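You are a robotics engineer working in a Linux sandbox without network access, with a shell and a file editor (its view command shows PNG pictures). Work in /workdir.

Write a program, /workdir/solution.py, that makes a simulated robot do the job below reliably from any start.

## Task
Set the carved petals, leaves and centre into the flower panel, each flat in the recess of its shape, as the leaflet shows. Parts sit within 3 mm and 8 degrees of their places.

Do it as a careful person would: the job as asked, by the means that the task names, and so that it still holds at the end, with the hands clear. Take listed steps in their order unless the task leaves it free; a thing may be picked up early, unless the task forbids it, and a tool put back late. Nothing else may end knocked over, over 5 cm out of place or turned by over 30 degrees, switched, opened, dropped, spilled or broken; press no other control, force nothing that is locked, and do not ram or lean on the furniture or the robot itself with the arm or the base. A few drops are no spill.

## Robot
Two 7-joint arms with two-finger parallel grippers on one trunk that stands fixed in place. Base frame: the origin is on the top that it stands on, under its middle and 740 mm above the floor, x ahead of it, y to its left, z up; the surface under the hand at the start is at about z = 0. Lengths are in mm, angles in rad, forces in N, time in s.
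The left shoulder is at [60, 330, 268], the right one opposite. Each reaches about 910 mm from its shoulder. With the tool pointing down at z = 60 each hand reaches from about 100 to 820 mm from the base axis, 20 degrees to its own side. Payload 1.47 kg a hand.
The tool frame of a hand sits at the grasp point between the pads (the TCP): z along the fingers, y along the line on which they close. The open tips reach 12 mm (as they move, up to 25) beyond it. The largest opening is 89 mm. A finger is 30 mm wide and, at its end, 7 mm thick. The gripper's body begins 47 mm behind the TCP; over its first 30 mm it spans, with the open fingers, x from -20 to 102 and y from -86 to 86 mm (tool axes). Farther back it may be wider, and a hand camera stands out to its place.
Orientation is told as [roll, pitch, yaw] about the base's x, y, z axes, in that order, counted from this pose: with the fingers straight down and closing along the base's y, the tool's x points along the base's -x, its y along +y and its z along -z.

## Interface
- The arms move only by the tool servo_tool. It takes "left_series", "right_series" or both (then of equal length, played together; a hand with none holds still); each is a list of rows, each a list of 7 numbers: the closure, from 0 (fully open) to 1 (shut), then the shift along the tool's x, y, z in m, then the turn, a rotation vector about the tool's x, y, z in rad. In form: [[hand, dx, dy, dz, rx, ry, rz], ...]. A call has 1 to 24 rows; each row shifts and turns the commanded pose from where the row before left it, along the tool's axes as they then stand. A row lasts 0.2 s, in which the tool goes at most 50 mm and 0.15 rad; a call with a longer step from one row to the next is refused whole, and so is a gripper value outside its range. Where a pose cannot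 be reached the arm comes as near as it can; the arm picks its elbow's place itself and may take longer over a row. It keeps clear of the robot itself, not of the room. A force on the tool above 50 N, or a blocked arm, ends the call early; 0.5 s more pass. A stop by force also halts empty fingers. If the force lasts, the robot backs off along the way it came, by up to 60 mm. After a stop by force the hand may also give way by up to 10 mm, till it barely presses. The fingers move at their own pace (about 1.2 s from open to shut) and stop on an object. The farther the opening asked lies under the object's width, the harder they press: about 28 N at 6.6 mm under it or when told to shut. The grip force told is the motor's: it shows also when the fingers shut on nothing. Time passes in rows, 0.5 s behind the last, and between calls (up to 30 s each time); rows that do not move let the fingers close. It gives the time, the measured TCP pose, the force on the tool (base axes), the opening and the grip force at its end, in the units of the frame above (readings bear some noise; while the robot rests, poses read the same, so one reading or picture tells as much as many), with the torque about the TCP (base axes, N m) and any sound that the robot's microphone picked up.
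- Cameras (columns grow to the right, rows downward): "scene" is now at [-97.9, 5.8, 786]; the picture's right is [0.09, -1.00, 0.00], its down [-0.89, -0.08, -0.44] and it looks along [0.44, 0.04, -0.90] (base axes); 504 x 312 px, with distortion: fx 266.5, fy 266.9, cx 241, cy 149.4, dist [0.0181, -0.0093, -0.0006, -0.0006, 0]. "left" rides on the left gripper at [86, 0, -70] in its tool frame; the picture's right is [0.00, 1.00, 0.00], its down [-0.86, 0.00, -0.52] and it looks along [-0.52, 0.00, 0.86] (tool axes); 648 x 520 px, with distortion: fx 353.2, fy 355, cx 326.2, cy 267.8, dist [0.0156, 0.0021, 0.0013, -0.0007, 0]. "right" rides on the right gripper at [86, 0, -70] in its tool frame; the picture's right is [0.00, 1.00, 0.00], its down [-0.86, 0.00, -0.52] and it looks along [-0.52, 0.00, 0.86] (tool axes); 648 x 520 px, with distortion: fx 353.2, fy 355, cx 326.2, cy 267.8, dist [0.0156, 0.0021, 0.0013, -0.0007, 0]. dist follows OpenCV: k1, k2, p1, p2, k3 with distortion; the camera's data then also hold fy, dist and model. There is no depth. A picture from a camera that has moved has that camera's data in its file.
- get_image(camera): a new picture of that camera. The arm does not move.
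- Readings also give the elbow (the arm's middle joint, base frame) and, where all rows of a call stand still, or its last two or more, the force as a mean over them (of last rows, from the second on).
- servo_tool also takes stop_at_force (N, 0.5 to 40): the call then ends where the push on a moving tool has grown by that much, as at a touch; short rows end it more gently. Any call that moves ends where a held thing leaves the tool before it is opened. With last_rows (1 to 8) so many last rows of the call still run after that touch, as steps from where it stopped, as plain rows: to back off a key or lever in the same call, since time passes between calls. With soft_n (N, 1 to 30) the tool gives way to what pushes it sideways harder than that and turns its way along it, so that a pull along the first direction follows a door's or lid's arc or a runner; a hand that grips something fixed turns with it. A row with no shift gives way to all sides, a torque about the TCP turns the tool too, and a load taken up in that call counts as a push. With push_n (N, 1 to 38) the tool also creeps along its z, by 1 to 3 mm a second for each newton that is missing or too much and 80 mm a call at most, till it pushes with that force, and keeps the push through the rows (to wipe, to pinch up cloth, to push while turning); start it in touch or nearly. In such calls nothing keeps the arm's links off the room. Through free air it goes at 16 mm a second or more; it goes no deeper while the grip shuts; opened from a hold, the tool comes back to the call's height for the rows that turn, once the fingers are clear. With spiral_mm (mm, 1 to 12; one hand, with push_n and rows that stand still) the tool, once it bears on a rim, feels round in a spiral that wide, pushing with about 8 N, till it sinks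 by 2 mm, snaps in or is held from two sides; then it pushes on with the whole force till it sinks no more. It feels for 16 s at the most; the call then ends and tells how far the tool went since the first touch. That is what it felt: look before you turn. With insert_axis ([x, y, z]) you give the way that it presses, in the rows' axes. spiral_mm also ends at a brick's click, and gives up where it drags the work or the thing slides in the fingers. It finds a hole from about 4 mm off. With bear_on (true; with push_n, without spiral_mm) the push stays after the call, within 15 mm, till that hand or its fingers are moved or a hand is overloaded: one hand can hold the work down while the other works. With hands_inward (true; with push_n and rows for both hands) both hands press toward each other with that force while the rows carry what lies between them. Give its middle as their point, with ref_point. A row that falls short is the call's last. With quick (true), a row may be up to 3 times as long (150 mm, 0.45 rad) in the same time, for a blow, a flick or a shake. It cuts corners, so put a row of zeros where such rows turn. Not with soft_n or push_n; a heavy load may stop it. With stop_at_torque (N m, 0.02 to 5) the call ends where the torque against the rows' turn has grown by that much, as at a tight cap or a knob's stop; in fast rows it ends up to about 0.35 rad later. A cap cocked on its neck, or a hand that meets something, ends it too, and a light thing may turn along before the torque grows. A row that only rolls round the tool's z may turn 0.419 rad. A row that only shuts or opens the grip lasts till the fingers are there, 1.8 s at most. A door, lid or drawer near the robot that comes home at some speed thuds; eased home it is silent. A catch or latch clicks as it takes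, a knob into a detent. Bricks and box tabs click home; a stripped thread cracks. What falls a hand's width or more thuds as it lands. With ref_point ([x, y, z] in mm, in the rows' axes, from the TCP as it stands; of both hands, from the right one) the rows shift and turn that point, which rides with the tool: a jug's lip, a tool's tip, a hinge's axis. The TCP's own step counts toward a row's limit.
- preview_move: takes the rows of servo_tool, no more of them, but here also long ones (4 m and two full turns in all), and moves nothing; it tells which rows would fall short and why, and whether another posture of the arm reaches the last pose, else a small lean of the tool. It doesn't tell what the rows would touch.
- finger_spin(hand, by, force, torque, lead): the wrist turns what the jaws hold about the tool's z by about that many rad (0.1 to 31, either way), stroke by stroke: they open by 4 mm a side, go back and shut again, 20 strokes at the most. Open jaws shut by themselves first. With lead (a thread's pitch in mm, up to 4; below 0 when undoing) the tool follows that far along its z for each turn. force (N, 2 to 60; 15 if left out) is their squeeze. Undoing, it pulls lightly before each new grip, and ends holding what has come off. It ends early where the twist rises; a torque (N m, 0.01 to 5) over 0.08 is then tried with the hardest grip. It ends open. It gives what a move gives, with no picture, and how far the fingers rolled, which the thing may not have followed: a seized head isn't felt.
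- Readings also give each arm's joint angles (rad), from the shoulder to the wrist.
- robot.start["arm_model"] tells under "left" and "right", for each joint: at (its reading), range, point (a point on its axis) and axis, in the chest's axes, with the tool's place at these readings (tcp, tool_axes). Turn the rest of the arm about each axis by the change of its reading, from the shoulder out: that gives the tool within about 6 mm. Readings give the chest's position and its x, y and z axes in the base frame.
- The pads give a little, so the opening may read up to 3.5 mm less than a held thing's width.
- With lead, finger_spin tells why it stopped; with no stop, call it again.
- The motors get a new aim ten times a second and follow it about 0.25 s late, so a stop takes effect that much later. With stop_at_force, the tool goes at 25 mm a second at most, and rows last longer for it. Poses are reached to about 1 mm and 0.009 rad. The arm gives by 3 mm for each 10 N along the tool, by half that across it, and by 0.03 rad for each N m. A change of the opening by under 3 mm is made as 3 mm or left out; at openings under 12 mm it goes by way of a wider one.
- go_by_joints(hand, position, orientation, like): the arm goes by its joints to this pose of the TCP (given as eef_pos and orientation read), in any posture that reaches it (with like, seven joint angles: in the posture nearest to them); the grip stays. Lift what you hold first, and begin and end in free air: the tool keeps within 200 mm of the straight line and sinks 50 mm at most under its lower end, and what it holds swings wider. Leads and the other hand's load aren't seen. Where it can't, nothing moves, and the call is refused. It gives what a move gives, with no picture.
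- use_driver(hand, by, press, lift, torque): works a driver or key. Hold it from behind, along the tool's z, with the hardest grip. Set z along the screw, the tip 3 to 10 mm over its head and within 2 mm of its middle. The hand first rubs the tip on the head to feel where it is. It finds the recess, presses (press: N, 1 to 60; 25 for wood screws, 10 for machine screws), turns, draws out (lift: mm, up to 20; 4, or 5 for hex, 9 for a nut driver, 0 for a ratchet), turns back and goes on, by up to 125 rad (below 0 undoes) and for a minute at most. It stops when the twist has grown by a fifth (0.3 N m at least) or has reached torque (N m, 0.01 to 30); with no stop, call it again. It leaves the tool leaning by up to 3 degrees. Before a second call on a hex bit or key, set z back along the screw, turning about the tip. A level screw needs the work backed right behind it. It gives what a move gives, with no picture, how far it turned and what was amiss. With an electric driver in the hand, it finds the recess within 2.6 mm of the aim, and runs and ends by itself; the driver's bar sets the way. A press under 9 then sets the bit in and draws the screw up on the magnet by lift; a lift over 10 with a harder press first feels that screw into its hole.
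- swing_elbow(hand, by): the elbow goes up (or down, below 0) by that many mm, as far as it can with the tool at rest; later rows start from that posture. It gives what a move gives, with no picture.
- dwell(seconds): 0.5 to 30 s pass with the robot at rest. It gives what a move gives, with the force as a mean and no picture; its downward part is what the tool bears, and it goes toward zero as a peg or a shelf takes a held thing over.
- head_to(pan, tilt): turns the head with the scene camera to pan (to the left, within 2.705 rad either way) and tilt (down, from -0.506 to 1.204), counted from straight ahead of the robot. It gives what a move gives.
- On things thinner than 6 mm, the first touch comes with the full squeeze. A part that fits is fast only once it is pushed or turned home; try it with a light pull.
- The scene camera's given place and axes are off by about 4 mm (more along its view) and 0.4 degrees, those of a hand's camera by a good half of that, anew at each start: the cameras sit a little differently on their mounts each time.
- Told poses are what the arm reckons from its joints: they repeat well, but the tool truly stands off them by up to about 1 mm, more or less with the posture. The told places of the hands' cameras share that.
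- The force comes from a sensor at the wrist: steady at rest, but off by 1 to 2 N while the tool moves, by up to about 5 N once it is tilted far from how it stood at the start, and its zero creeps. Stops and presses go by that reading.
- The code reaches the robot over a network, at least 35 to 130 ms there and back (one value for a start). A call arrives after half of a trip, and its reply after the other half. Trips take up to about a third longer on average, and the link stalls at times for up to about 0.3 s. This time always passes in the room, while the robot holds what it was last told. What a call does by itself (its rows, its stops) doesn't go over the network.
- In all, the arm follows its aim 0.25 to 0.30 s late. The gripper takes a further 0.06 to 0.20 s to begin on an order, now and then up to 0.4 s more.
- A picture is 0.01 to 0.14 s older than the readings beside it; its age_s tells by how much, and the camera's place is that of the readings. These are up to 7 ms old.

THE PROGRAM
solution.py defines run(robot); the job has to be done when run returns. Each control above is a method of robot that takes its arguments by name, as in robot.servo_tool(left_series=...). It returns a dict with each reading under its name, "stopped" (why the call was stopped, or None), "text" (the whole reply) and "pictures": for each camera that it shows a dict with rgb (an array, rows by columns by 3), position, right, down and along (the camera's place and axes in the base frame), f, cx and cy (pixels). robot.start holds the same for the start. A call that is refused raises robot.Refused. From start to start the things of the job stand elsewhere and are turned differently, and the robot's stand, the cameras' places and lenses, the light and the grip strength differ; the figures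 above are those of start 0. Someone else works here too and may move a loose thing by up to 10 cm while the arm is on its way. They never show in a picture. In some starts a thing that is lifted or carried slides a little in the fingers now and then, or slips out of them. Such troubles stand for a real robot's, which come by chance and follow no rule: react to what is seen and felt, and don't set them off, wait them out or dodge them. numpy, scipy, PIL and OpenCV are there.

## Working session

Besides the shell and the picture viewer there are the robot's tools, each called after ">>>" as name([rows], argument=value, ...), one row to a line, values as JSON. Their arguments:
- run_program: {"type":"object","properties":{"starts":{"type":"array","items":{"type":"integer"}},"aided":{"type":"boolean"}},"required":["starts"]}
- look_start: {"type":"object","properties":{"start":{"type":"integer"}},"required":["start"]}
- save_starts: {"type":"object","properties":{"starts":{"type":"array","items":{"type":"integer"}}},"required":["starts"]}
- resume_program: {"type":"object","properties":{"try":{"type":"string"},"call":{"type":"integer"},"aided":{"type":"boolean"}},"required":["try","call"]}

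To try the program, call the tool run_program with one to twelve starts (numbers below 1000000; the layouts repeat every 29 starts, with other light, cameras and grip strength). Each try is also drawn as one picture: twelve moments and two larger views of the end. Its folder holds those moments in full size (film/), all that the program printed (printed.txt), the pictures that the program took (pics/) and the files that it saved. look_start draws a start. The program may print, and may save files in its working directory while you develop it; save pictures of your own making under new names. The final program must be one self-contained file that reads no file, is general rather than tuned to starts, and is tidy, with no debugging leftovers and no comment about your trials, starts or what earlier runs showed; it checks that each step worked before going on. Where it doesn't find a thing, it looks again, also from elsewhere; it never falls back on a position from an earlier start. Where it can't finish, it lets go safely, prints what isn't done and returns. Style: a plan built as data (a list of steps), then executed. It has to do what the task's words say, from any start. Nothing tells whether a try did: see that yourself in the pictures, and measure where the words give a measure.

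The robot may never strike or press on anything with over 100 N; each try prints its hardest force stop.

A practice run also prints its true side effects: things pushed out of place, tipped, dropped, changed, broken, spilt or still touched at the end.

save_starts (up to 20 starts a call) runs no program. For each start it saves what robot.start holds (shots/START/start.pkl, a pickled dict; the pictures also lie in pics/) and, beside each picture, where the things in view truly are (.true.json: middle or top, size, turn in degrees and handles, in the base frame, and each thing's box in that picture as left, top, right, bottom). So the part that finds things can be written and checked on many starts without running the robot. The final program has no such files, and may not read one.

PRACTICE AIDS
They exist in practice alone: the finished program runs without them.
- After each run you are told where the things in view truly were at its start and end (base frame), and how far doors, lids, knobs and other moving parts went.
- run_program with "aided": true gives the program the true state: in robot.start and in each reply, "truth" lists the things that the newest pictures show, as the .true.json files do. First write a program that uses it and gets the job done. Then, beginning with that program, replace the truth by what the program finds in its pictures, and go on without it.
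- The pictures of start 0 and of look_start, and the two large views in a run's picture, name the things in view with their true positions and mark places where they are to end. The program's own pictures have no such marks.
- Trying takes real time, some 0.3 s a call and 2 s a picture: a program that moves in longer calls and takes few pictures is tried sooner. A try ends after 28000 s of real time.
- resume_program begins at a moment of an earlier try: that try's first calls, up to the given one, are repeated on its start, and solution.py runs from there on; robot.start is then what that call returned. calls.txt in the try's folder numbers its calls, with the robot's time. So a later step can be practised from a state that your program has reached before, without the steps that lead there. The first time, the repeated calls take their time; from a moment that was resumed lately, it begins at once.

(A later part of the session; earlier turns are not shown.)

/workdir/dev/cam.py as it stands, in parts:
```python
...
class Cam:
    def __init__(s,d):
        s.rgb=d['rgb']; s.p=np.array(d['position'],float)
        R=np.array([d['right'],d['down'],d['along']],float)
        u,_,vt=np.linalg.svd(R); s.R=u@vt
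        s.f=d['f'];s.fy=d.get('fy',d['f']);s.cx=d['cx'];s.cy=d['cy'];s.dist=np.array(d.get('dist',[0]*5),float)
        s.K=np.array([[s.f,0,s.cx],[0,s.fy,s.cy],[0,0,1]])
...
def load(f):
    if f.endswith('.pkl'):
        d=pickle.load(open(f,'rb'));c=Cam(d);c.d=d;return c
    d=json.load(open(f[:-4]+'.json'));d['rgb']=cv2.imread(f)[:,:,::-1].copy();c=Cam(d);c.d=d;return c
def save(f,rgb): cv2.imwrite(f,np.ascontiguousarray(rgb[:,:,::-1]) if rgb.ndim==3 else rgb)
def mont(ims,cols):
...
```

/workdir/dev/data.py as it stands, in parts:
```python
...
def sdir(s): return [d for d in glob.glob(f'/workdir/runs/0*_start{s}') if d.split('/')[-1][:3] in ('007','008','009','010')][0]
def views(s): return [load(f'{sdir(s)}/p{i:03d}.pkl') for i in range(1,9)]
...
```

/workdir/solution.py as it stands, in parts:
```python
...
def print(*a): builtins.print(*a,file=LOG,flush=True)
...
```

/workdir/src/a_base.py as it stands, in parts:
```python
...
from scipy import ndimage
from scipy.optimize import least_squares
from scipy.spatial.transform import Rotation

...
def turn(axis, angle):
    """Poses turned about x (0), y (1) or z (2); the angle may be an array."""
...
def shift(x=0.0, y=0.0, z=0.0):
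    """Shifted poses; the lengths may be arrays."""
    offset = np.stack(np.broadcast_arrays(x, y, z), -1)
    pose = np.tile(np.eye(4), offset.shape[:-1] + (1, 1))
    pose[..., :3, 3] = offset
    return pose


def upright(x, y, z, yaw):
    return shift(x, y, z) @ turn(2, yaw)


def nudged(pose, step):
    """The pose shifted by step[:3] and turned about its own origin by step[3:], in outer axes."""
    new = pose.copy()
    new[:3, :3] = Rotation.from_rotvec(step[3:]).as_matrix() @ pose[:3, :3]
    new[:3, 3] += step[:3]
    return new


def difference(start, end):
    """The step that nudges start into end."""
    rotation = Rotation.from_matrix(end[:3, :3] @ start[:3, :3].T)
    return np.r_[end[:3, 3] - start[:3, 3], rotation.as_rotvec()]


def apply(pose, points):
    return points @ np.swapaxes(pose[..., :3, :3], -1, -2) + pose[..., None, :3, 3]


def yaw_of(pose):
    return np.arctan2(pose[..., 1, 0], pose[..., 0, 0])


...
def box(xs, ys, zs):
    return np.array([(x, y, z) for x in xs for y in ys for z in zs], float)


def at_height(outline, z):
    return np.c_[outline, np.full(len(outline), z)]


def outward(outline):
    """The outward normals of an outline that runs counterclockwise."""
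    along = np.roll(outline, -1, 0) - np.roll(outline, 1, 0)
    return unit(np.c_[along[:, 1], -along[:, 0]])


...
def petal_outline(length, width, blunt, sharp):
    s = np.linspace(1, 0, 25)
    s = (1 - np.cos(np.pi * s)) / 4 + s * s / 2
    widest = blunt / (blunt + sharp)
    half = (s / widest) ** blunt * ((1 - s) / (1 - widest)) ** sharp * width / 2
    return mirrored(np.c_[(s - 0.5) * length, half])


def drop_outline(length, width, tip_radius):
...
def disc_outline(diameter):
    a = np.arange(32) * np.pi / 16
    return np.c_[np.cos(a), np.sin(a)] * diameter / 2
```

View /workdir/dev/o.png

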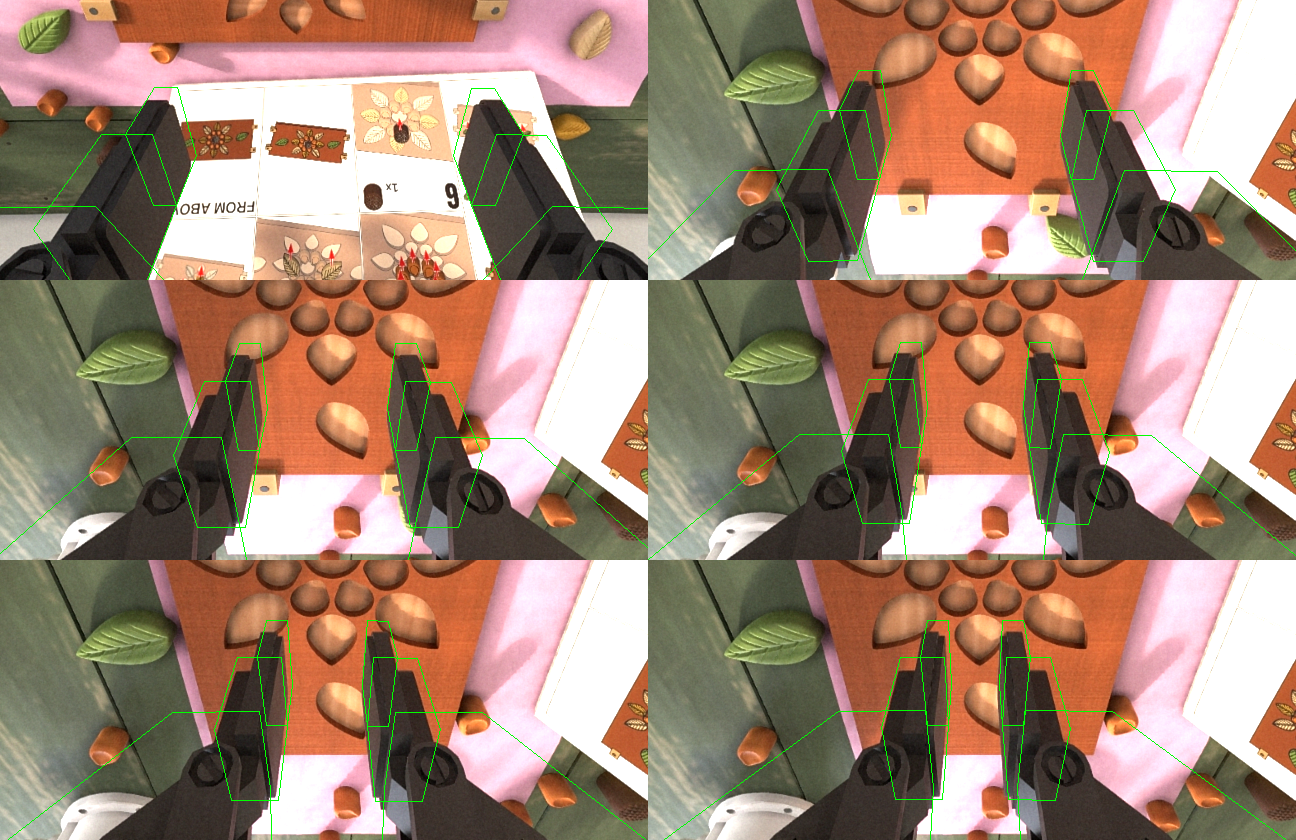

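```bash
cd /workdir; cat >> src/a_base.py <<'E'


@dataclass(frozen=True, eq=False)
class Shape:
    """A kind of part: a straight prism with a rounded shoulder."""
    name: str
    outline: np.ndarray
    shoulder: float
    height: float
    crown: float
    colour: tuple

    @property
    def points(self):
        """The corners of its hull."""
        size = np.ptp(self.outline, axis=0)
        rings = [(0.3, 0.0), (0.0, 0.6), (0.0, self.shoulder),
                 (0.3 * self.crown, 0.3 * self.shoulder + 0.7 * self.height), (self.crown, self.height)]
        return np.concatenate([at_height(self.outline * (1 - 2 * inset / size), z) for inset, z in rings])

    @property
    def middle(self):
        return np.array([[0.0, 0.0, self.height / 2]])


# Colours are log(red / green), log(blue / green).
ROUND = Shape("round petal", drop_outline(26.3, 23.0, 4.5), 17.0, 21.0, 3.0, (0.60, -0.61))
LONG = Shape("long petal", petal_outline(56.0, 32.0, 0.586, 0.921), 13.0, 17.0, 5.0, (0.24, -0.36))
SHORT = Shape("short petal", petal_outline(42.0, 32.0, 0.582, 0.919), 13.0, 17.0, 5.0, (0.35, -0.92))
LEAF = Shape("leaf", petal_outline(68.0, 36.0, 0.612, 0.971), 13.0, 17.0, 5.0, (-0.10, -0.63))
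CENTRE = Shape("centre", disc_outline(33.0), 28.0, 32.0, 5.0, (0.35, -0.21))
SHAPES = (ROUND, LONG, SHORT, LEAF, CENTRE)
MAT, TABLE, PALE, PANEL_WOOD = (0.34, 0.11), (-0.02, -0.28), (0.06, -0.07), (0.67, -0.52)

PANEL_HALF = np.array([96.0, 186.0])
PANEL_TOP, RECESS_FLOOR, VISIBLE_FLOOR = 18.0, 12.0, 13.0
CLAMPS = [box((x - 15, x + 15), (y - 18, y + 18), (0, 28)) for x in (-53, 53) for y in (-193, 193)]

Recess = namedtuple("Recess", "shape pose")


def ring_of(shape, count, first, pose):
    return [Recess(shape, turn(2, first + 2 * np.pi * k / count) @ pose) for k in range(count)]


# The places of the parts in the panel's frame, whose y runs along the panel's length.
RECESSES = (ring_of(ROUND, 8, np.pi / 8, shift(33.3, 0, RECESS_FLOOR))
            + ring_of(LONG, 4, np.pi / 4, shift(70.9, 0, RECESS_FLOOR))
            + ring_of(SHORT, 4, 0, shift(63.9, 0, RECESS_FLOOR))
            + ring_of(LEAF, 2, 0, upright(-11.7, 133.6, RECESS_FLOOR, 1.983))
            + ring_of(CENTRE, 1, 0, shift(0, 0, RECESS_FLOOR)))


# ---------------------------------------------------------------- the gripper

FULL_OPENING = 88.8
FINGER_HALF_WIDTH = 15.0


def fingertip(opening):
    """How far the fingertips reach beyond the TCP."""
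    return np.interp(opening, [0, 18, 26.7, 36, 44.8, 62, 88.8], [24.6, 25.6, 25.4, 24.6, 23.7, 20.5, 12.3])


def finger_hulls(opening):
    """Convex pieces that hold both fingers and their links, in the tool's frame."""
    tip, pad, wide = fingertip(opening), opening / 2, (-FINGER_HALF_WIDTH, FINGER_HALF_WIDTH)
    one = [box(wide, (pad, pad + 7), (tip, tip - 18)),
           box(wide, (pad, pad + 13), (tip - 18, tip - 42)),
           np.r_[box((-13, 13), (pad + 3, pad + 23), (tip - 40,)), box((-16, 16), (10, 56), (-52,))]]
    return one + [piece * [1, -1, 1] for piece in one]
E
cat > src/b_vision.py <<'E'


# ---------------------------------------------------------------- pictures

def rigid(axes, origin):
    """The pose whose x, y and z axes come nearest to the given ones."""
    left, _, right = np.linalg.svd(np.array(axes, float).T)
    pose = shift(*origin)
    pose[:3, :3] = left @ right
    return pose


def camera_pose(picture):
    return rigid([picture["right"], picture["down"], picture["along"]], picture["position"])


class Camera:
    """A hand camera: where it sits on the tool, and its colour cast."""

    def __init__(self, mount):
        self.told_mount = self.mount = mount
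        self.cast = np.zeros(2)


class View:
    """One picture of a hand camera."""

    def __init__(self, picture, camera, opening):
        self.camera, self.opening = camera, opening
        self.tool = camera_pose(picture) @ np.linalg.inv(camera.told_mount)
        self.lens = np.array([[picture["f"], 0, picture["cx"]],
                              [0, picture.get("fy", picture["f"]), picture["cy"]], [0, 0, 1]])
        self.distortion = np.array(picture.get("dist", np.zeros(5)), float)
        # The camera sharpens brightness and blurs colour; give both the same softness.
        ycc = cv2.cvtColor(np.asarray(picture["rgb"], np.float32), cv2.COLOR_RGB2YCrCb)
        ycc[..., 0] = cv2.GaussianBlur(ycc[..., 0], (0, 0), 1.2)
        ycc[..., 1:] = cv2.GaussianBlur(ycc[..., 1:], (0, 0), 0.6)
        self.rgb = np.maximum(cv2.cvtColor(ycc, cv2.COLOR_YCrCb2RGB), 0) + 3
        self.size = self.rgb.shape[:2]

    @property
    def pose(self):
        return self.tool @ self.camera.mount

    @property
    def eye(self):
        return self.pose[:3, 3]

    def project(self, points):
        pose = self.pose
        local = (points - pose[:3, 3]) @ pose[:3, :3]
        depth = np.maximum(local[..., 2], 1e-3)
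        x, y = np.clip(local[..., 0] / depth, -4, 4), np.clip(local[..., 1] / depth, -4, 4)
        k1, k2, p1, p2, k3 = self.distortion
        r2 = np.minimum(x * x + y * y, 4)
        radial = 1 + r2 * (k1 + r2 * (k2 + r2 * k3))
        bent = np.stack([x * radial + 2 * p1 * x * y + p2 * (r2 + 2 * x * x),
                         y * radial + 2 * p2 * x * y + p1 * (r2 + 2 * y * y)], -1)
        return bent * np.diag(self.lens)[:2] + self.lens[:2, 2]

    def locate(self, pixel, z):
        """The point at height z that a pixel shows."""
        x, y = cv2.undistortPoints(np.reshape(pixel, (1, 1, 2)).astype(float), self.lens, self.distortion)[0, 0]
        ray = self.pose[:3, :3] @ [x, y, 1]
        return self.eye + ray * (z - self.eye[2]) / min(ray[2], -1e-3)

    def covered(self, hulls, margin=0):
        """The pixels that convex bodies cover, widened by a margin."""
        mask = np.zeros(self.size, np.uint8)
        for points in hulls:
            corners = cv2.convexHull(np.round(self.project(points) * 16).astype(np.int32))
            cv2.fillConvexPoly(mask, corners, 1, shift=4)
        return grown(mask, margin)

    def fingers(self, margin):
        return self.covered([apply(self.tool, piece) for piece in finger_hulls(self.opening)], margin)

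    def pick(self, image, pixels, outside):
        """The image's values at the nearest pixels."""
        column, row = np.moveaxis(np.round(pixels).astype(int), -1, 0)
        inside = (column >= 0) & (column < self.size[1]) & (row >= 0) & (row < self.size[0])
        return np.where(inside, image[row * inside, column * inside], outside)

    def colour(self, rgb):
        logs = np.log(rgb)
        return logs[..., ::2] - logs[..., 1:2] - self.camera.cast.astype(np.float32)

    def unlike(self, *colours):
        """For each of the colours, how far every pixel is from it."""
        own = self.colour(self.rgb)
        return np.array([np.hypot(own[..., 0] - u, own[..., 1] - v) for u, v in colours])


def grown(mask, pixels):
    """A mask widened (or, below 0, narrowed) by so many pixels."""
    disc = cv2.getStructuringElement(cv2.MORPH_ELLIPSE, (2 * abs(pixels) + 1,) * 2)
    return (cv2.dilate if pixels > 0 else cv2.erode)(mask.astype(np.uint8), disc) > 0


def blobs(mask, least):
    """The connected regions of a mask that have at least so many pixels."""
    count, labels, stats, _ = cv2.connectedComponentsWithStats(mask.astype(np.uint8), connectivity=4)
    return [labels == i for i in range(1, count) if stats[i, cv2.CC_STAT_AREA] >= least]


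def measure_cast(views):
    """Sets a camera's colour cast from how it shows the mat and the table."""
    camera = views[0].camera
    for _ in range(3):
        colours = np.concatenate([view.colour(view.rgb[::4, ::4][view.rgb[::4, ::4].max(-1) < 245])
                                  for view in views])
        errors = [colours - known for known in (MAT, TABLE)]
        errors = [error[np.linalg.norm(error, axis=1) < 0.17] for error in errors]
        errors = [np.median(error, axis=0) for error in errors if len(error) > 500]
        if errors:
            camera.cast = camera.cast + np.mean(errors, axis=0)


def edge_offsets(view, pixels, normals, reach):
    """Finds the border between two colours along each normal, within so many pixels.

    Gives the offsets, how clear each border is, and the colours on its inner side. Each pixel is
    split into shares of both colours, so that shading does not shift the border.
    """
    steps = np.arange(-reach - 2.5, reach + 2.6, 0.5)
    at = (pixels[:, None] + normals[:, None] * steps[:, None]).astype(np.float32)
    profile = cv2.remap(view.rgb, at[..., 0], at[..., 1], cv2.INTER_LINEAR, borderMode=cv2.BORDER_REPLICATE)
    profile = profile.astype(float)
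    sides = np.stack([profile[:, :3].mean(1), profile[:, -3:].mean(1)], 1)
    tie = 0.01 * np.linalg.norm(sides, axis=2).prod(1)[:, None, None]
    gram = sides @ sides.transpose(0, 2, 1) + tie + np.eye(2)
    shares = np.linalg.solve(gram, sides @ profile.transpose(0, 2, 1) + tie)
    outer = np.clip(shares[:, 1] / np.maximum(shares.sum(1), 0.2), -0.2, 1.2)
    slope = outer[:, 4:] - outer[:, :-4]
    peak, best = slope.max(1), slope.argmax(1)
    weight = np.maximum(slope - 0.5 * peak[:, None], 0) * (abs(np.arange(slope.shape[1]) - best[:, None]) < 6)
    offsets = weight @ steps[2:-2] / np.maximum(weight.sum(1), 1e-9)
    contrast = np.log(sides[:, 0] / sides[:, 1])
    contrast = np.linalg.norm(contrast - 0.8 * contrast.mean(1, keepdims=True), axis=1)
    clear = np.clip(contrast / 0.15, 0, 1) * (peak > 0.3) * (abs(offsets) < reach + 0.5)
    return offsets, clear, view.colour(sides[:, 0])


# ---------------------------------------------------------------- finding the parts

Fit = namedtuple("Fit", "pose agreement seen")
LYING = np.array([15, 15, 0.7, 0.003, 0.003, 0.6])


def silhouette(view, shape, pose, count=100):
    """Evenly spread points of a part (in its own frame) on its outline in a view, and the normals there."""
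    points = shape.points
    pixels = view.project(apply(pose, points))
    order = cv2.convexHull(pixels.astype(np.float32), returnPoints=False).ravel()
    order = np.r_[order, order[0]]
    run = np.r_[0, np.cumsum(np.linalg.norm(np.diff(pixels[order], axis=0), axis=1))]
    spread = np.arange(count) * run[-1] / count
    rim = np.stack([np.interp(spread, run, column) for column in points[order].T], 1)
    return rim, outward(view.project(apply(pose, rim)))


def fit_part(views, shape, guess, leeway, reaches=(5, 3, 2, 2), hidden=None):
    """Fits a part's outline to its edges in the views.

    The leeway tells how far the pose may lie from the guess (x, y, z and the turns about them).
    The result's agreement is the share of the outline in sight that lies on an edge of the part.
    """
    hidden = hidden or [view.fingers(4) for view in views]
    step, agreement, seen = np.zeros(6), 0.0, 0.0
    for reach in reaches:
        edges, in_sight = [], 0
        for view, mask in zip(views, hidden):
            rim, normals = silhouette(view, shape, nudged(guess, step))
            pixels = view.project(apply(nudged(guess, step), rim))
            offsets, clear, colours = edge_offsets(view, pixels, normals, reach)
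            free = ~view.pick(mask, pixels, True) & ~view.pick(mask, pixels + 3 * normals, True)
            weights = free * clear * (np.linalg.norm(colours - shape.colour, axis=1) < 0.4)
            edges.append((view, rim, normals, pixels + normals * offsets[:, None], weights))
            in_sight += free.sum()

        def misses(x):
            pose = nudged(guess, x)
            return np.concatenate([((view.project(apply(pose, rim)) - found) * normals).sum(1)
                                   for view, rim, normals, found, _ in edges])

        weights = np.concatenate([edge[-1] for edge in edges])
        for _ in range(3):
            miss = misses(step)
            slopes = np.stack([(misses(step + 1e-4 * axis) - miss) / 1e-4 for axis in np.eye(6)], 1)
            trust = weights / (1 + (miss / (0.3 * reach)) ** 2)
            step = step - np.linalg.solve(slopes.T * trust @ slopes + np.diag(leeway ** -2.0),
                                          slopes.T * trust @ miss + step / leeway ** 2)
        agreement = ((abs(misses(step)) < 0.9) & (weights > 0.2)).sum() / max(in_sight, 1)
        seen = in_sight / len(weights)
    return Fit(nudged(guess, step), agreement, seen)


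def overlap(view, shape, pose, blob, hidden):
    """Intersection over union of a part's outline with a blob."""
    body = view.covered([apply(pose, shape.points)]) & ~hidden
    return (body & blob).sum() / max((body | blob).sum(), 1)


def part_masks(view):
    """For each kind of part, the pixels that may show it."""
    unlike = view.unlike(*[shape.colour for shape in SHAPES], MAT, TABLE, PALE)
    parts, backdrop = unlike[:len(SHAPES)], unlike[len(SHAPES):].min(0)
    nearest = parts.min(0)
    return {shape: grown(grown((own < backdrop) & (own < nearest + 0.1) & (own < 0.45), -2), 2)
            for shape, own in zip(SHAPES, parts)}


def match_blob(view, shape, blob, z):
    """The upright pose in which a part covers a blob best."""
    contour = max(cv2.findContours(blob.astype(np.uint8), cv2.RETR_EXTERNAL, cv2.CHAIN_APPROX_NONE)[0], key=len)
    contour = cv2.convexHull(contour).astype(np.float32)

    def centroid(polygon):
        moments = cv2.moments(polygon)
        return np.array([moments["m10"], moments["m01"]]) / max(moments["m00"], 1e-6)

    target, points, best = centroid(contour), shape.points, (-1, None)
    x, y, _ = view.locate(target, z + shape.height / 2)
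    for yaw in np.arange(1 if shape is CENTRE else 24) * np.pi / 12:
        hull = cv2.convexHull(view.project(apply(upright(x, y, z, yaw), points)).astype(np.float32))
        miss = target - centroid(hull)
        shared = cv2.intersectConvexConvex(hull + miss.astype(np.float32), contour)[0]
        score = shared / (cv2.contourArea(hull) + cv2.contourArea(contour) - shared)
        if score > best[0]:
            best = score, upright(*view.locate(target + miss, z + shape.height / 2)[:2], z, yaw)
    return best


Sighting = namedtuple("Sighting", "shape pose score view")


def sight_parts(view, hidden, z=0.0, shapes=SHAPES):
    """The parts that a view shows standing on a surface at height z."""
    sightings, masks = [], part_masks(view)
    for shape in shapes:
        for blob in blobs(masks[shape] & ~hidden, 120):
            score, pose = match_blob(view, shape, blob, z)
            if score < 0.55:
                continue
            fit = fit_part([view], shape, pose, LYING, hidden=[hidden])
            score = overlap(view, shape, fit.pose, blob, hidden)
            if score > 0.55 and fit.seen > 0.6:
                sightings.append(Sighting(shape, fit.pose, fit.agreement * score, view))
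    return sightings
E
cat > dev/build.py <<'E'
import glob,sys
def source(): return ''.join(open(f).read() for f in sorted(glob.glob('/workdir/src/[a-y]_*.py')))
if __name__=='__main__':
    s=source()
    for f in sys.argv[1:]: s+=open(f).read()
    open('/workdir/solution.py','w').write(s)
E
cat > dev/S.py <<'E'
import sys,pickle,glob,time;sys.path.insert(0,'/workdir/dev')
import build
open('/tmp/sol.py','w').write(build.source());sys.path.insert(0,'/tmp')
from sol import *
import sol
from cam import save,mont
np.set_printoptions(precision=2,suppress=True,linewidth=200)
def tool_of(r,h):
    T=shift(*r[h+'_eef_pos']);T[:3,:3]=Rotation.from_euler('xyz',r[h+'_orientation']).as_matrix()@np.diag([-1.,1,-1]);return T
def old_views(files,cams=None):
    cams=cams if cams is not None else {};V=[]
    for f in files:
        d=pickle.load(open(f,'rb'));r=d['reading']
        h=min(('left','right'),key=lambda h:np.linalg.norm(np.array(r[h+'_eef_pos'])-d['position']))
        if h not in cams:
            a=.545;cams[h]=Camera(rigid([[0,1,0],[-np.cos(a),0,-np.sin(a)],[-np.sin(a),0,np.cos(a)]],[86,0,-70]))
        v=View(d,cams[h],r[h+'_gripper_width']);v.d=d;v.h=h;V.append(v)
    return V
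def survey(s):
    import data
    V=old_views([f'{data.sdir(s)}/p{i:03d}.pkl' for i in range(1,9)])
    for h in('left','right'): measure_cast([v for v in V if v.h==h])
    return V
def draw(v,items,scale=1,gain=1.):
    im=cv2.resize(np.clip(v.rgb*gain,0,255).astype(np.uint8),None,fx=scale,fy=scale,interpolation=cv2.INTER_CUBIC)
    for shape,pose,*col in items:
        u=(v.project(apply(pose,shape.points))+.5)*scale-.5
        cv2.polylines(im,[cv2.convexHull((u*16).astype(np.int32))],True,col[0] if col else (0,255,255),1,cv2.LINE_AA,4)
    return im
NAME={'round petal':ROUND,'long petal':LONG,'short petal':SHORT,'carved leaf':LEAF,'flower centre':CENTRE}
E
cat > dev/b1.py <<'E'
from S import *
pos=dict(round=(ROUND,291,-273,165),long=(LONG,367,314,177),short=(SHORT,503,338,98),leaf=(LEAF,360,-263,129),centre=(CENTRE,544,-245,0))
ims=[];cams={}
for k,(sh,x,y,a) in pos.items():
    V=old_views(sorted(glob.glob(f'../runs/005_start0/{k}?.pkl')),cams)
    for v in V:
        if k=='round' and v is V[0]: print(np.linalg.inv(tool_of(v.d['reading'],v.h))@v.pose)
        t=time.time();f=fit_part([v],sh,upright(x,y,0,np.radians(a)),np.array([15,15,4,.003,.003,.6]),(8,5,3,2,2))
        print(k,v.h,(f.pose[:3,3]-[x,y,0]),'%.1f'%np.degrees(yaw_of(f.pose)),'%.2f %.2f %.2fs'%(f.agreement,f.seen,time.time()-t))
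        u=v.project(f.pose[:3,3]+[0,0,8]);r=int((45 if k in('long','leaf') else 30)*353/np.linalg.norm(v.eye-[x,y,8]))
        im=cv2.getRectSubPix(draw(v,[(sh,f.pose)],3),(6*r,6*r),tuple(u*3));ims.append(cv2.resize(im,(250,250),interpolation=cv2.INTER_AREA))
save('o.png',mont(ims,6))
E
cd dev; python b1.py
```

```text
[[  0.    -0.86  -0.52  85.57]
 [  1.     0.     0.    -0.77]
 [  0.    -0.52   0.86 -69.11]
 [  0.     0.     0.     1.  ]]
round right [-4.03  0.11  4.07] 164.3 1.00 1.00 0.03s
round right [-5.29  0.54 -0.06] 164.7 0.99 1.00 0.02s
round right [-5.06  0.57 -0.97] 162.8 0.96 1.00 0.02s
round right [-4.9   1.48 -1.49] 163.2 0.96 1.00 0.02s
round right [ 0.62  3.54 -3.24] 170.8 0.97 1.00 0.02s
round right [0.55 4.22 0.97] 166.7 1.00 1.00 0.02s
round right [0.18 2.52 3.86] 163.9 0.99 1.00 0.02s
round right [ 3.08  0.72 -3.06] 160.1 0.94 1.00 0.02s
long left [ 1.3  -0.33  2.03] 177.3 0.99 1.00 0.02s
long left [ 1.12 -0.2   1.61] 177.1 0.94 1.00 0.02s
long left [0.89 1.03 1.22] 174.9 0.84 1.00 0.02s
long left [0.9  2.14 1.51] 178.1 0.85 1.00 0.02s
long left [0.21 2.4  0.82] 177.6 0.90 1.00 0.02s
long left [-0.12  2.36  1.82] 177.1 1.00 1.00 0.02s
short left [1.06 2.07 1.55] 98.3 0.98 1.00 0.02s
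short left [0.9  2.1  0.96] 100.0 0.93 1.00 0.02s
short left [1.02 1.79 0.78] 102.7 0.97 1.00 0.02s
short left [ 1.62 -0.35  1.08] 99.5 0.86 1.00 0.02s
leaf right [-3.92  0.61  4.31] 129.2 0.98 1.00 0.02s
leaf right [-5.04  0.7   0.17] 128.7 0.93 1.00 0.02s
leaf right [-3.06  0.25 -3.96] 125.4 0.28 1.00 0.02s
centre right [-6.33  0.92  3.1 ] -25.5 0.49 1.00 0.02s
centre right [-5.31  0.9   0.61] -1.3 0.99 1.00 0.02s
```

View /workdir/dev/o.png

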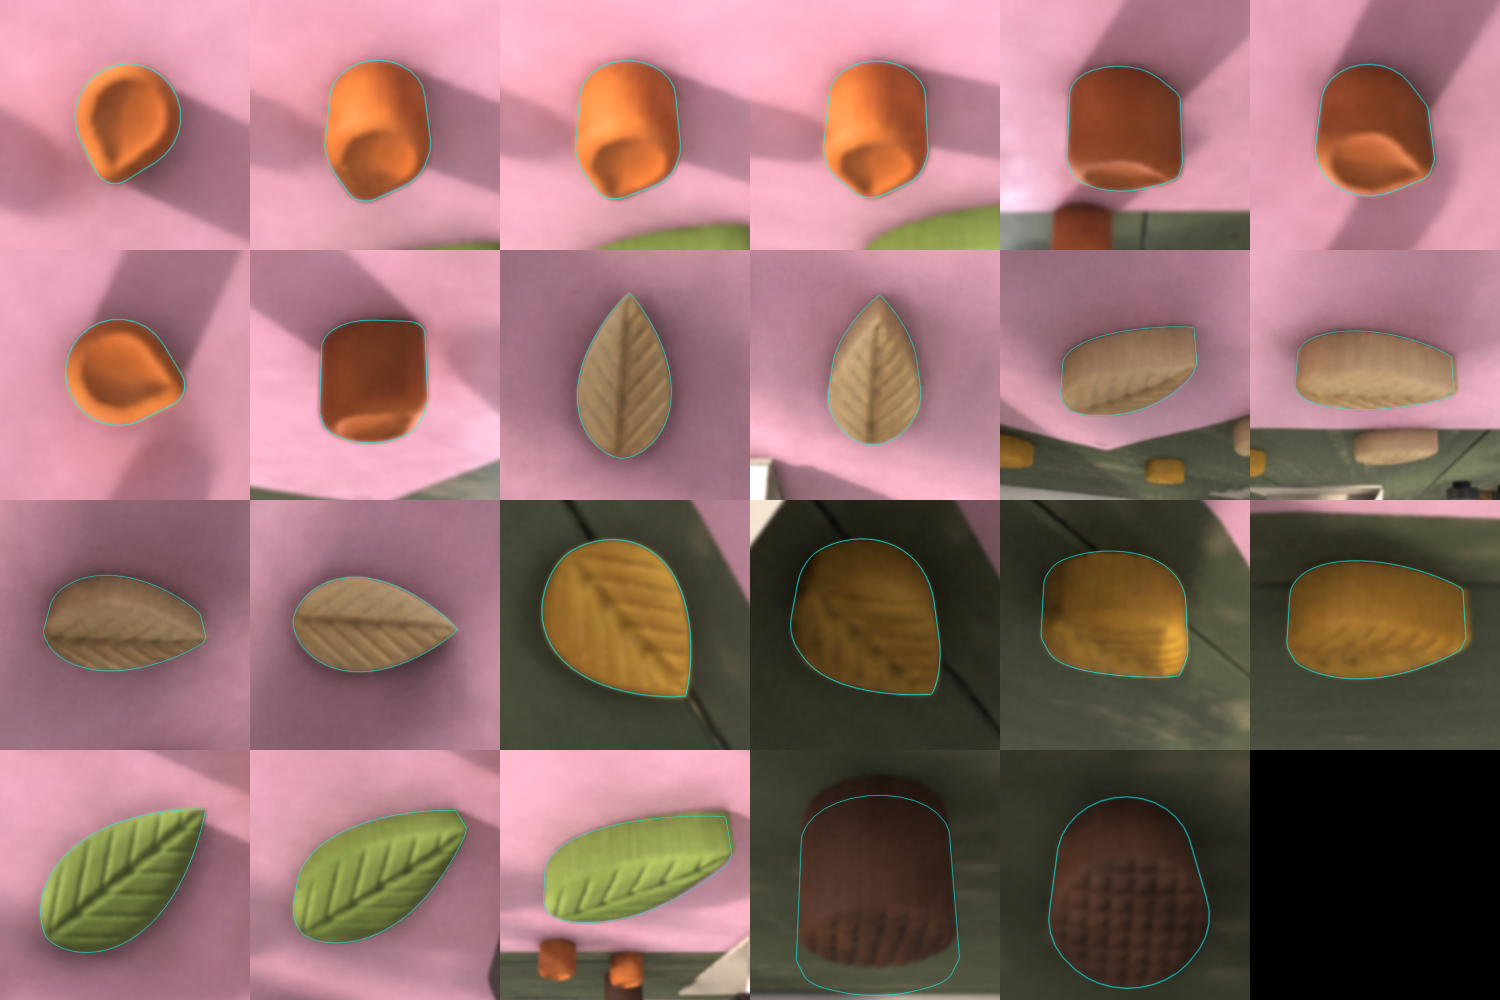

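```bash
cd /workdir/dev; cat > b2.py <<'E'
from S import *
import pickle
pos=dict(round=(291,-273,165),long=(367,314,177),short=(503,338,98),leaf=(360,-263,129),centre=(544,-245,0))
cams={};VV={k:old_views(sorted(glob.glob(f'../runs/005_start0/{k}?.pkl')),cams) for k in pos}
r=pickle.load(open('../shots/0/start.pkl','rb'))
for h in cams:
    m=np.linalg.inv(tool_of(r,h))@camera_pose(r['pictures'][h]);print(m[:3])
P=dict(round=dict(L=26.3,W=23,r=4.5,sh=17,H=21,cr=3),long=dict(L=56,W=32,a=.586,b=.921,sh=13,H=17,cr=5),short=dict(L=42,W=32,a=.582,b=.919,sh=13,H=17,cr=5),leaf=dict(L=68,W=36,a=.612,b=.971,sh=13,H=17,cr=5),centre=dict(W=33,sh=28,H=32,cr=5))
SG=dict(L=1,W=.5,r=2,a=.2,b=.2,sh=3,H=.5,cr=4)
names=[];x0=[];sg=[]
def add(n,v,s): names.append(n);x0.append(v);sg.append(s)
for k in P:
    for q,v in P[k].items(): add((k,q),v,SG[q])
    for q,v,s in zip('xyzt',(*pos[k][:2],0,np.radians(pos[k][2])),(1,1,.5,.01)): add((k,q),v,s)
    for i in range(len(VV[k])):
        for q in 'xyz': add((k,i,q),0,.4)
for h in cams:
    for j in range(6): add((h,j),0,4 if j<3 else .006)
x0=np.array(x0,float);sg=np.array(sg);x=x0.copy();x[names.index(('right',0))]=4
COL=dict(round=ROUND,long=LONG,short=SHORT,leaf=LEAF,centre=CENTRE)
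def setup(x):
    v=dict(zip(names,x));out=[]
    for h in cams: cams[h].mount=nudged(cams[h].told_mount,np.array([v[h,j] for j in range(6)]))
    for k in P:
        g=lambda q:v[k,q]
        o=drop_outline(g('L'),g('W'),g('r')) if k=='round' else disc_outline(g('W')) if k=='centre' else petal_outline(g('L'),g('W'),g('a'),g('b'))
        sh=Shape(k,o,g('sh'),g('H'),g('cr'),COL[k].colour)
        for i,view in enumerate(VV[k]): out.append((view,sh,upright(g('x')+v[k,i,'x'],g('y')+v[k,i,'y'],g('z')+v[k,i,'z'],g('t'))))
    return out
def meas(x,reach):
    O=[]
    for view,sh,pose in setup(x):
        px=view.project(apply(pose,sh.points));order=cv2.convexHull(px.astype(np.float32),returnPoints=False).ravel();order=np.r_[order,order[0]]
        run=np.r_[0,np.cumsum(np.linalg.norm(np.diff(px[order],axis=0),axis=1))];t=np.interp(np.arange(100)*run[-1]/100,run,np.arange(len(run)));i=t.astype(int);A=np.zeros((100,len(px)));A[np.arange(100),order[i]]+=1-(t-i);A[np.arange(100),order[i+1]]+=t-i
        u=A@px;n=outward(u);o,c,_=edge_offsets(view,u,n,reach);O.append((A,u+n*o[:,None],n,c))
    return O
def res(x,O): return np.concatenate([((A@view.project(apply(pose,sh.points))-u)*n).sum(1)*c for (view,sh,pose),(A,u,n,c) in zip(setup(x),O)]+[(x-x0)/sg*.5])
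for reach in (12,8,5,3,3,2,2):
    O=meas(x,reach);s=least_squares(res,x,args=(O,),loss='soft_l1',f_scale=.3,x_scale=sg,max_nfev=5);x=s.x;print(reach,np.median(abs(s.fun)),np.percentile(abs(s.fun),95))
v=dict(zip(names,x))
for k in P: print(k,{q:round(float(v[k,q]),3) for q in list(P[k])+list('xyzt')})
for h in cams: print(h,np.array([v[h,j]*(1 if j<3 else 1000) for j in range(6)]))
for view,sh,pose in setup(x):
    f=fit_part([view],sh,pose,np.array([15,15,.3,.003,.003,.6]));d=difference(pose,f.pose);print(sh.name,d[:3],'%.1f %.2f'%(np.degrees(d[5]),f.agreement),end=' | ')
E
python b2.py
```

```text
[[  0.    -0.86  -0.51  86.  ]
 [  1.     0.     0.    -0.6 ]
 [  0.    -0.51   0.86 -69.4 ]]
[[  0.    -0.86  -0.51  85.9 ]
 [  1.     0.     0.     0.4 ]
 [ -0.    -0.51   0.86 -70.4 ]]
12 2.7262416567299486 10.763053070374722
8 1.5726863608399504 7.176594459312875
5 0.41119768736289064 5.188320563583857
3 0.0 3.0226277784126507
3 0.0 3.0226277784126507
2 0.0 1.498016302817877
2 0.12189124094105036 2.1410667408493422
round {'L': 26.291, 'W': 23.03, 'r': 4.513, 'sh': 17.06, 'H': 20.999, 'cr': 3.045, 'x': 291.003, 'y': -273.138, 'z': 0.003, 't': 2.88}
long {'L': 56.064, 'W': 32.01, 'a': 0.608, 'b': 0.935, 'sh': 12.973, 'H': 16.976, 'cr': 5.226, 'x': 366.611, 'y': 314.182, 'z': 0.021, 't': 3.089}
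short {'L': 42.014, 'W': 31.969, 'a': 0.628, 'b': 0.904, 'sh': 12.401, 'H': 16.902, 'cr': 6.104, 'x': 502.996, 'y': 338.24, 'z': -0.063, 't': 1.711}
leaf {'L': 68.004, 'W': 35.995, 'a': 0.594, 'b': 0.988, 'sh': 12.904, 'H': 17.004, 'cr': 4.9, 'x': 360.016, 'y': -263.01, 'z': 0.005, 't': 2.251}
centre {'W': 33.004, 'sh': 28.017, 'H': 31.998, 'cr': 5.03, 'x': 543.97, 'y': -244.984, 'z': -0.006, 't': -0.0}
right [ 3.4   0.16  0.02 -0.17 -0.16 -0.24]
left [ 1.67  0.37  1.88 -0.28  0.84  0.05]
round [-4.52  0.67 -0.04] 8.1 0.23 | round [ 1.61 -1.77  0.  ] -28.1 0.25 | round [-2.14 -0.24  0.  ] -10.2 0.17 | round [-1.43  1.03  0.  ] 29.0 0.15 | round [0.53 3.59 0.01] 22.0 0.25 | round [0.7  7.22 0.26] 4.0 0.93 | round [0.31 3.3  0.02] 13.2 0.28 | round [ 4.62  1.63 -0.01] -7.4 0.29 | long [-0.61 -0.1   0.49] 0.3 0.92 | long [-0.34  0.02 -0.02] 0.1 0.93 | long [ 0.19  0.18 -0.69] -1.6 0.77 | long [ 0.76  1.11 -0.72] 1.1 0.84 | long [ 0.09 -0.3  -0.3 ] 0.7 0.87 | long [ 0.06 -0.36  0.42] -0.0 0.93 | short [-0.57 -0.61  0.24] 0.2 0.84 | short [-0.54 -0.28 -0.04] 1.2 0.85 | short [-0.11 -0.09 -0.58] 2.0 0.79 | short [-0.22 -0.14 -0.33] 1.1 0.77 | leaf [-1.76 -0.6  -0.07] -3.1 0.21 | leaf [-0.06 -0.93 -0.02] 1.5 0.13 | leaf [-2.1   0.67 -0.03] -3.7 0.05 | centre [-2.47 -1.03 -0.13] -1.1 0.08 | centre [-3.39 -0.13 -0.01] 24.7 0.20 | /tmp/sol.py:109: RuntimeWarning: divide by zero encountered in power
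  half = (s / widest) ** blunt * ((1 - s) / (1 - widest)) ** sharp * width / 2
/tmp/sol.py:109: RuntimeWarning: invalid value encountered in power
  half = (s / widest) ** blunt * ((1 - s) / (1 - widest)) ** sharp * width / 2
/tmp/sol.py:61: RuntimeWarning: invalid value encountered in matmul
  return points @ np.swapaxes(pose[..., :3, :3], -1, -2) + pose[..., None, :3, 3]
/tmp/sol.py:246: RuntimeWarning: invalid value encountered in matmul
  local = (points - pose[:3, 3]) @ pose[:3, :3]
```

```bash
cd /workdir; python - <<'E'
s=open('src/b_vision.py').read()
old=s[s.index("        for _ in range(3):\n            miss = misses(step)"):s.index("        agreement = ((abs")]
s=s.replace(old,"        step = settle(misses, weights, step, leeway, 0.3 * reach)\n")
s=s.replace('''# ---------------------------------------------------------------- finding the parts
''','''def settle(misses, weights, start, leeway, tolerance):
    """Robust least squares: misses far over the tolerance count little; the unknowns stay about 0 by their leeway."""
    x = start
    for _ in range(3):
        miss = misses(x)
        slopes = np.stack([misses(x + 1e-5 * axis) - miss for axis in np.eye(len(x))]) / 1e-5
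        pull = slopes * weights / (1 + (miss / tolerance) ** 2)
        x = x - np.linalg.solve(pull @ slopes.T + np.diag(leeway ** -2.0), pull @ miss + x / leeway ** 2)
    return x


# ---------------------------------------------------------------- finding the parts
''')
open('src/b_vision.py','w').write(s)
s=open('src/a_base.py').read().replace("from scipy.optimize import least_squares\n","");open('src/a_base.py','w').write(s)
s=open('dev/b2.py').read()
s=s.replace("x[names.index(('right',0))]=4","x[names.index(('right',0))]=-4;x[names.index(('right',2))]=4")
s=s.replace("def res(x,O): return np.concatenate([((A@view.project(apply(pose,sh.points))-u)*n).sum(1)*c for (view,sh,pose),(A,u,n,c) in zip(setup(x),O)]+[(x-x0)/sg*.5])","def res(x,O): return np.concatenate([((A@view.project(apply(pose,sh.points))-u)*n).sum(1) for (view,sh,pose),(A,u,n,c) in zip(setup(x),O)])")
s=s.replace("s=least_squares(res,x,args=(O,),loss='soft_l1',f_scale=.3,x_scale=sg,max_nfev=5);x=s.x;print(reach,np.median(abs(s.fun)),np.percentile(abs(s.fun),95))","w=np.concatenate([o[3] for o in O]);x=x0+settle(lambda d:res(x0+d,O),w,x-x0,sg*(1 if reach<5 else np.array([.05 if len(n)==2 and n[1] in SG else 1 for n in names])),.3*reach);e=abs(res(x,O))[w>.2];print(reach,len(e),np.median(e),np.percentile(e,95))")
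open('dev/b2.py','w').write(s)
E
cd dev; python b2.py | tail -n +7
```

```text
12 2277 0.3188658675886542 1.4168593935226084
8 2293 0.25465890675980535 0.9494338241911602
5 2295 0.24361260228561016 0.9787008821916117
3 2300 0.15777600548152032 0.5616226536295982
3 2300 0.15418736502374086 0.5616198907860952
2 2300 0.1476549753534803 0.5644638615828542
2 2300 0.14753577667493825 0.5661598327480872
round {'L': 26.473, 'W': 23.096, 'r': 5.451, 'sh': 16.549, 'H': 20.596, 'cr': 3.485, 'x': 290.568, 'y': -273.578, 'z': -0.143, 't': 2.875}
long {'L': 56.757, 'W': 32.241, 'a': 0.593, 'b': 0.969, 'sh': 12.951, 'H': 16.232, 'cr': 6.21, 'x': 366.325, 'y': 314.358, 'z': 0.482, 't': 3.09}
short {'L': 42.651, 'W': 32.234, 'a': 0.606, 'b': 0.984, 'sh': 12.987, 'H': 16.111, 'cr': 5.566, 'x': 502.637, 'y': 338.895, 'z': 0.22, 't': 1.717}
leaf {'L': 68.803, 'W': 36.208, 'a': 0.602, 'b': 0.978, 'sh': 12.498, 'H': 16.003, 'cr': 5.707, 'x': 359.776, 'y': -263.183, 'z': -0.135, 't': 2.252}
centre {'W': 33.441, 'sh': 27.367, 'H': 30.939, 'cr': 5.56, 'x': 544.066, 'y': -244.889, 'z': -0.438, 't': 0.0}
right [-4.75 -0.66  1.26  0.28 -2.58  4.18]
left [ 1.48  0.57  1.64 -1.39 -1.12  3.3 ]
round [ 0.   -0.01  0.01] -0.3 1.00 | round [ 0.06 -0.01 -0.08] -0.5 1.00 | round [ 0.11 -0.02 -0.13] -1.3 1.00 | round [ 0.07 -0.04 -0.08] -1.6 1.00 | round [-0.03  0.05  0.02] 1.3 0.97 | round [0.   0.06 0.08] -0.1 1.00 | round [-0.01 -0.01 -0.01] -0.4 1.00 | round [0.15 0.08 0.1 ] 0.5 0.96 | long [-0.02 -0.    0.07] -0.0 1.00 | long [ 0.   -0.    0.01] 0.0 0.99 | long [ 0.15  0.15 -0.12] -0.2 1.00 | long [ 0.02 -0.01  0.01] 0.2 0.98 | long [ 0.01  0.   -0.  ] 0.3 1.00 | long [-0.01  0.    0.03] -0.1 0.99 | short [0.   0.   0.07] -0.1 1.00 | short [ 0.    0.03 -0.01] -0.0 0.95 | short [ 0.03  0.06 -0.07] 0.8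 0.98 | short [ 0.04 -0.02 -0.01] 0.7 1.00 | leaf [-0.01  0.01  0.04] 0.0 0.99 | leaf [-0.04  0.    0.05] 0.0 0.97 | leaf [ 0.07  0.01 -0.06] -0.1 0.98 | centre [ 0.05  0.01 -0.05] 1.0 0.92 | centre [-0.02 -0.01  0.02] -3.4 0.98 | 
```

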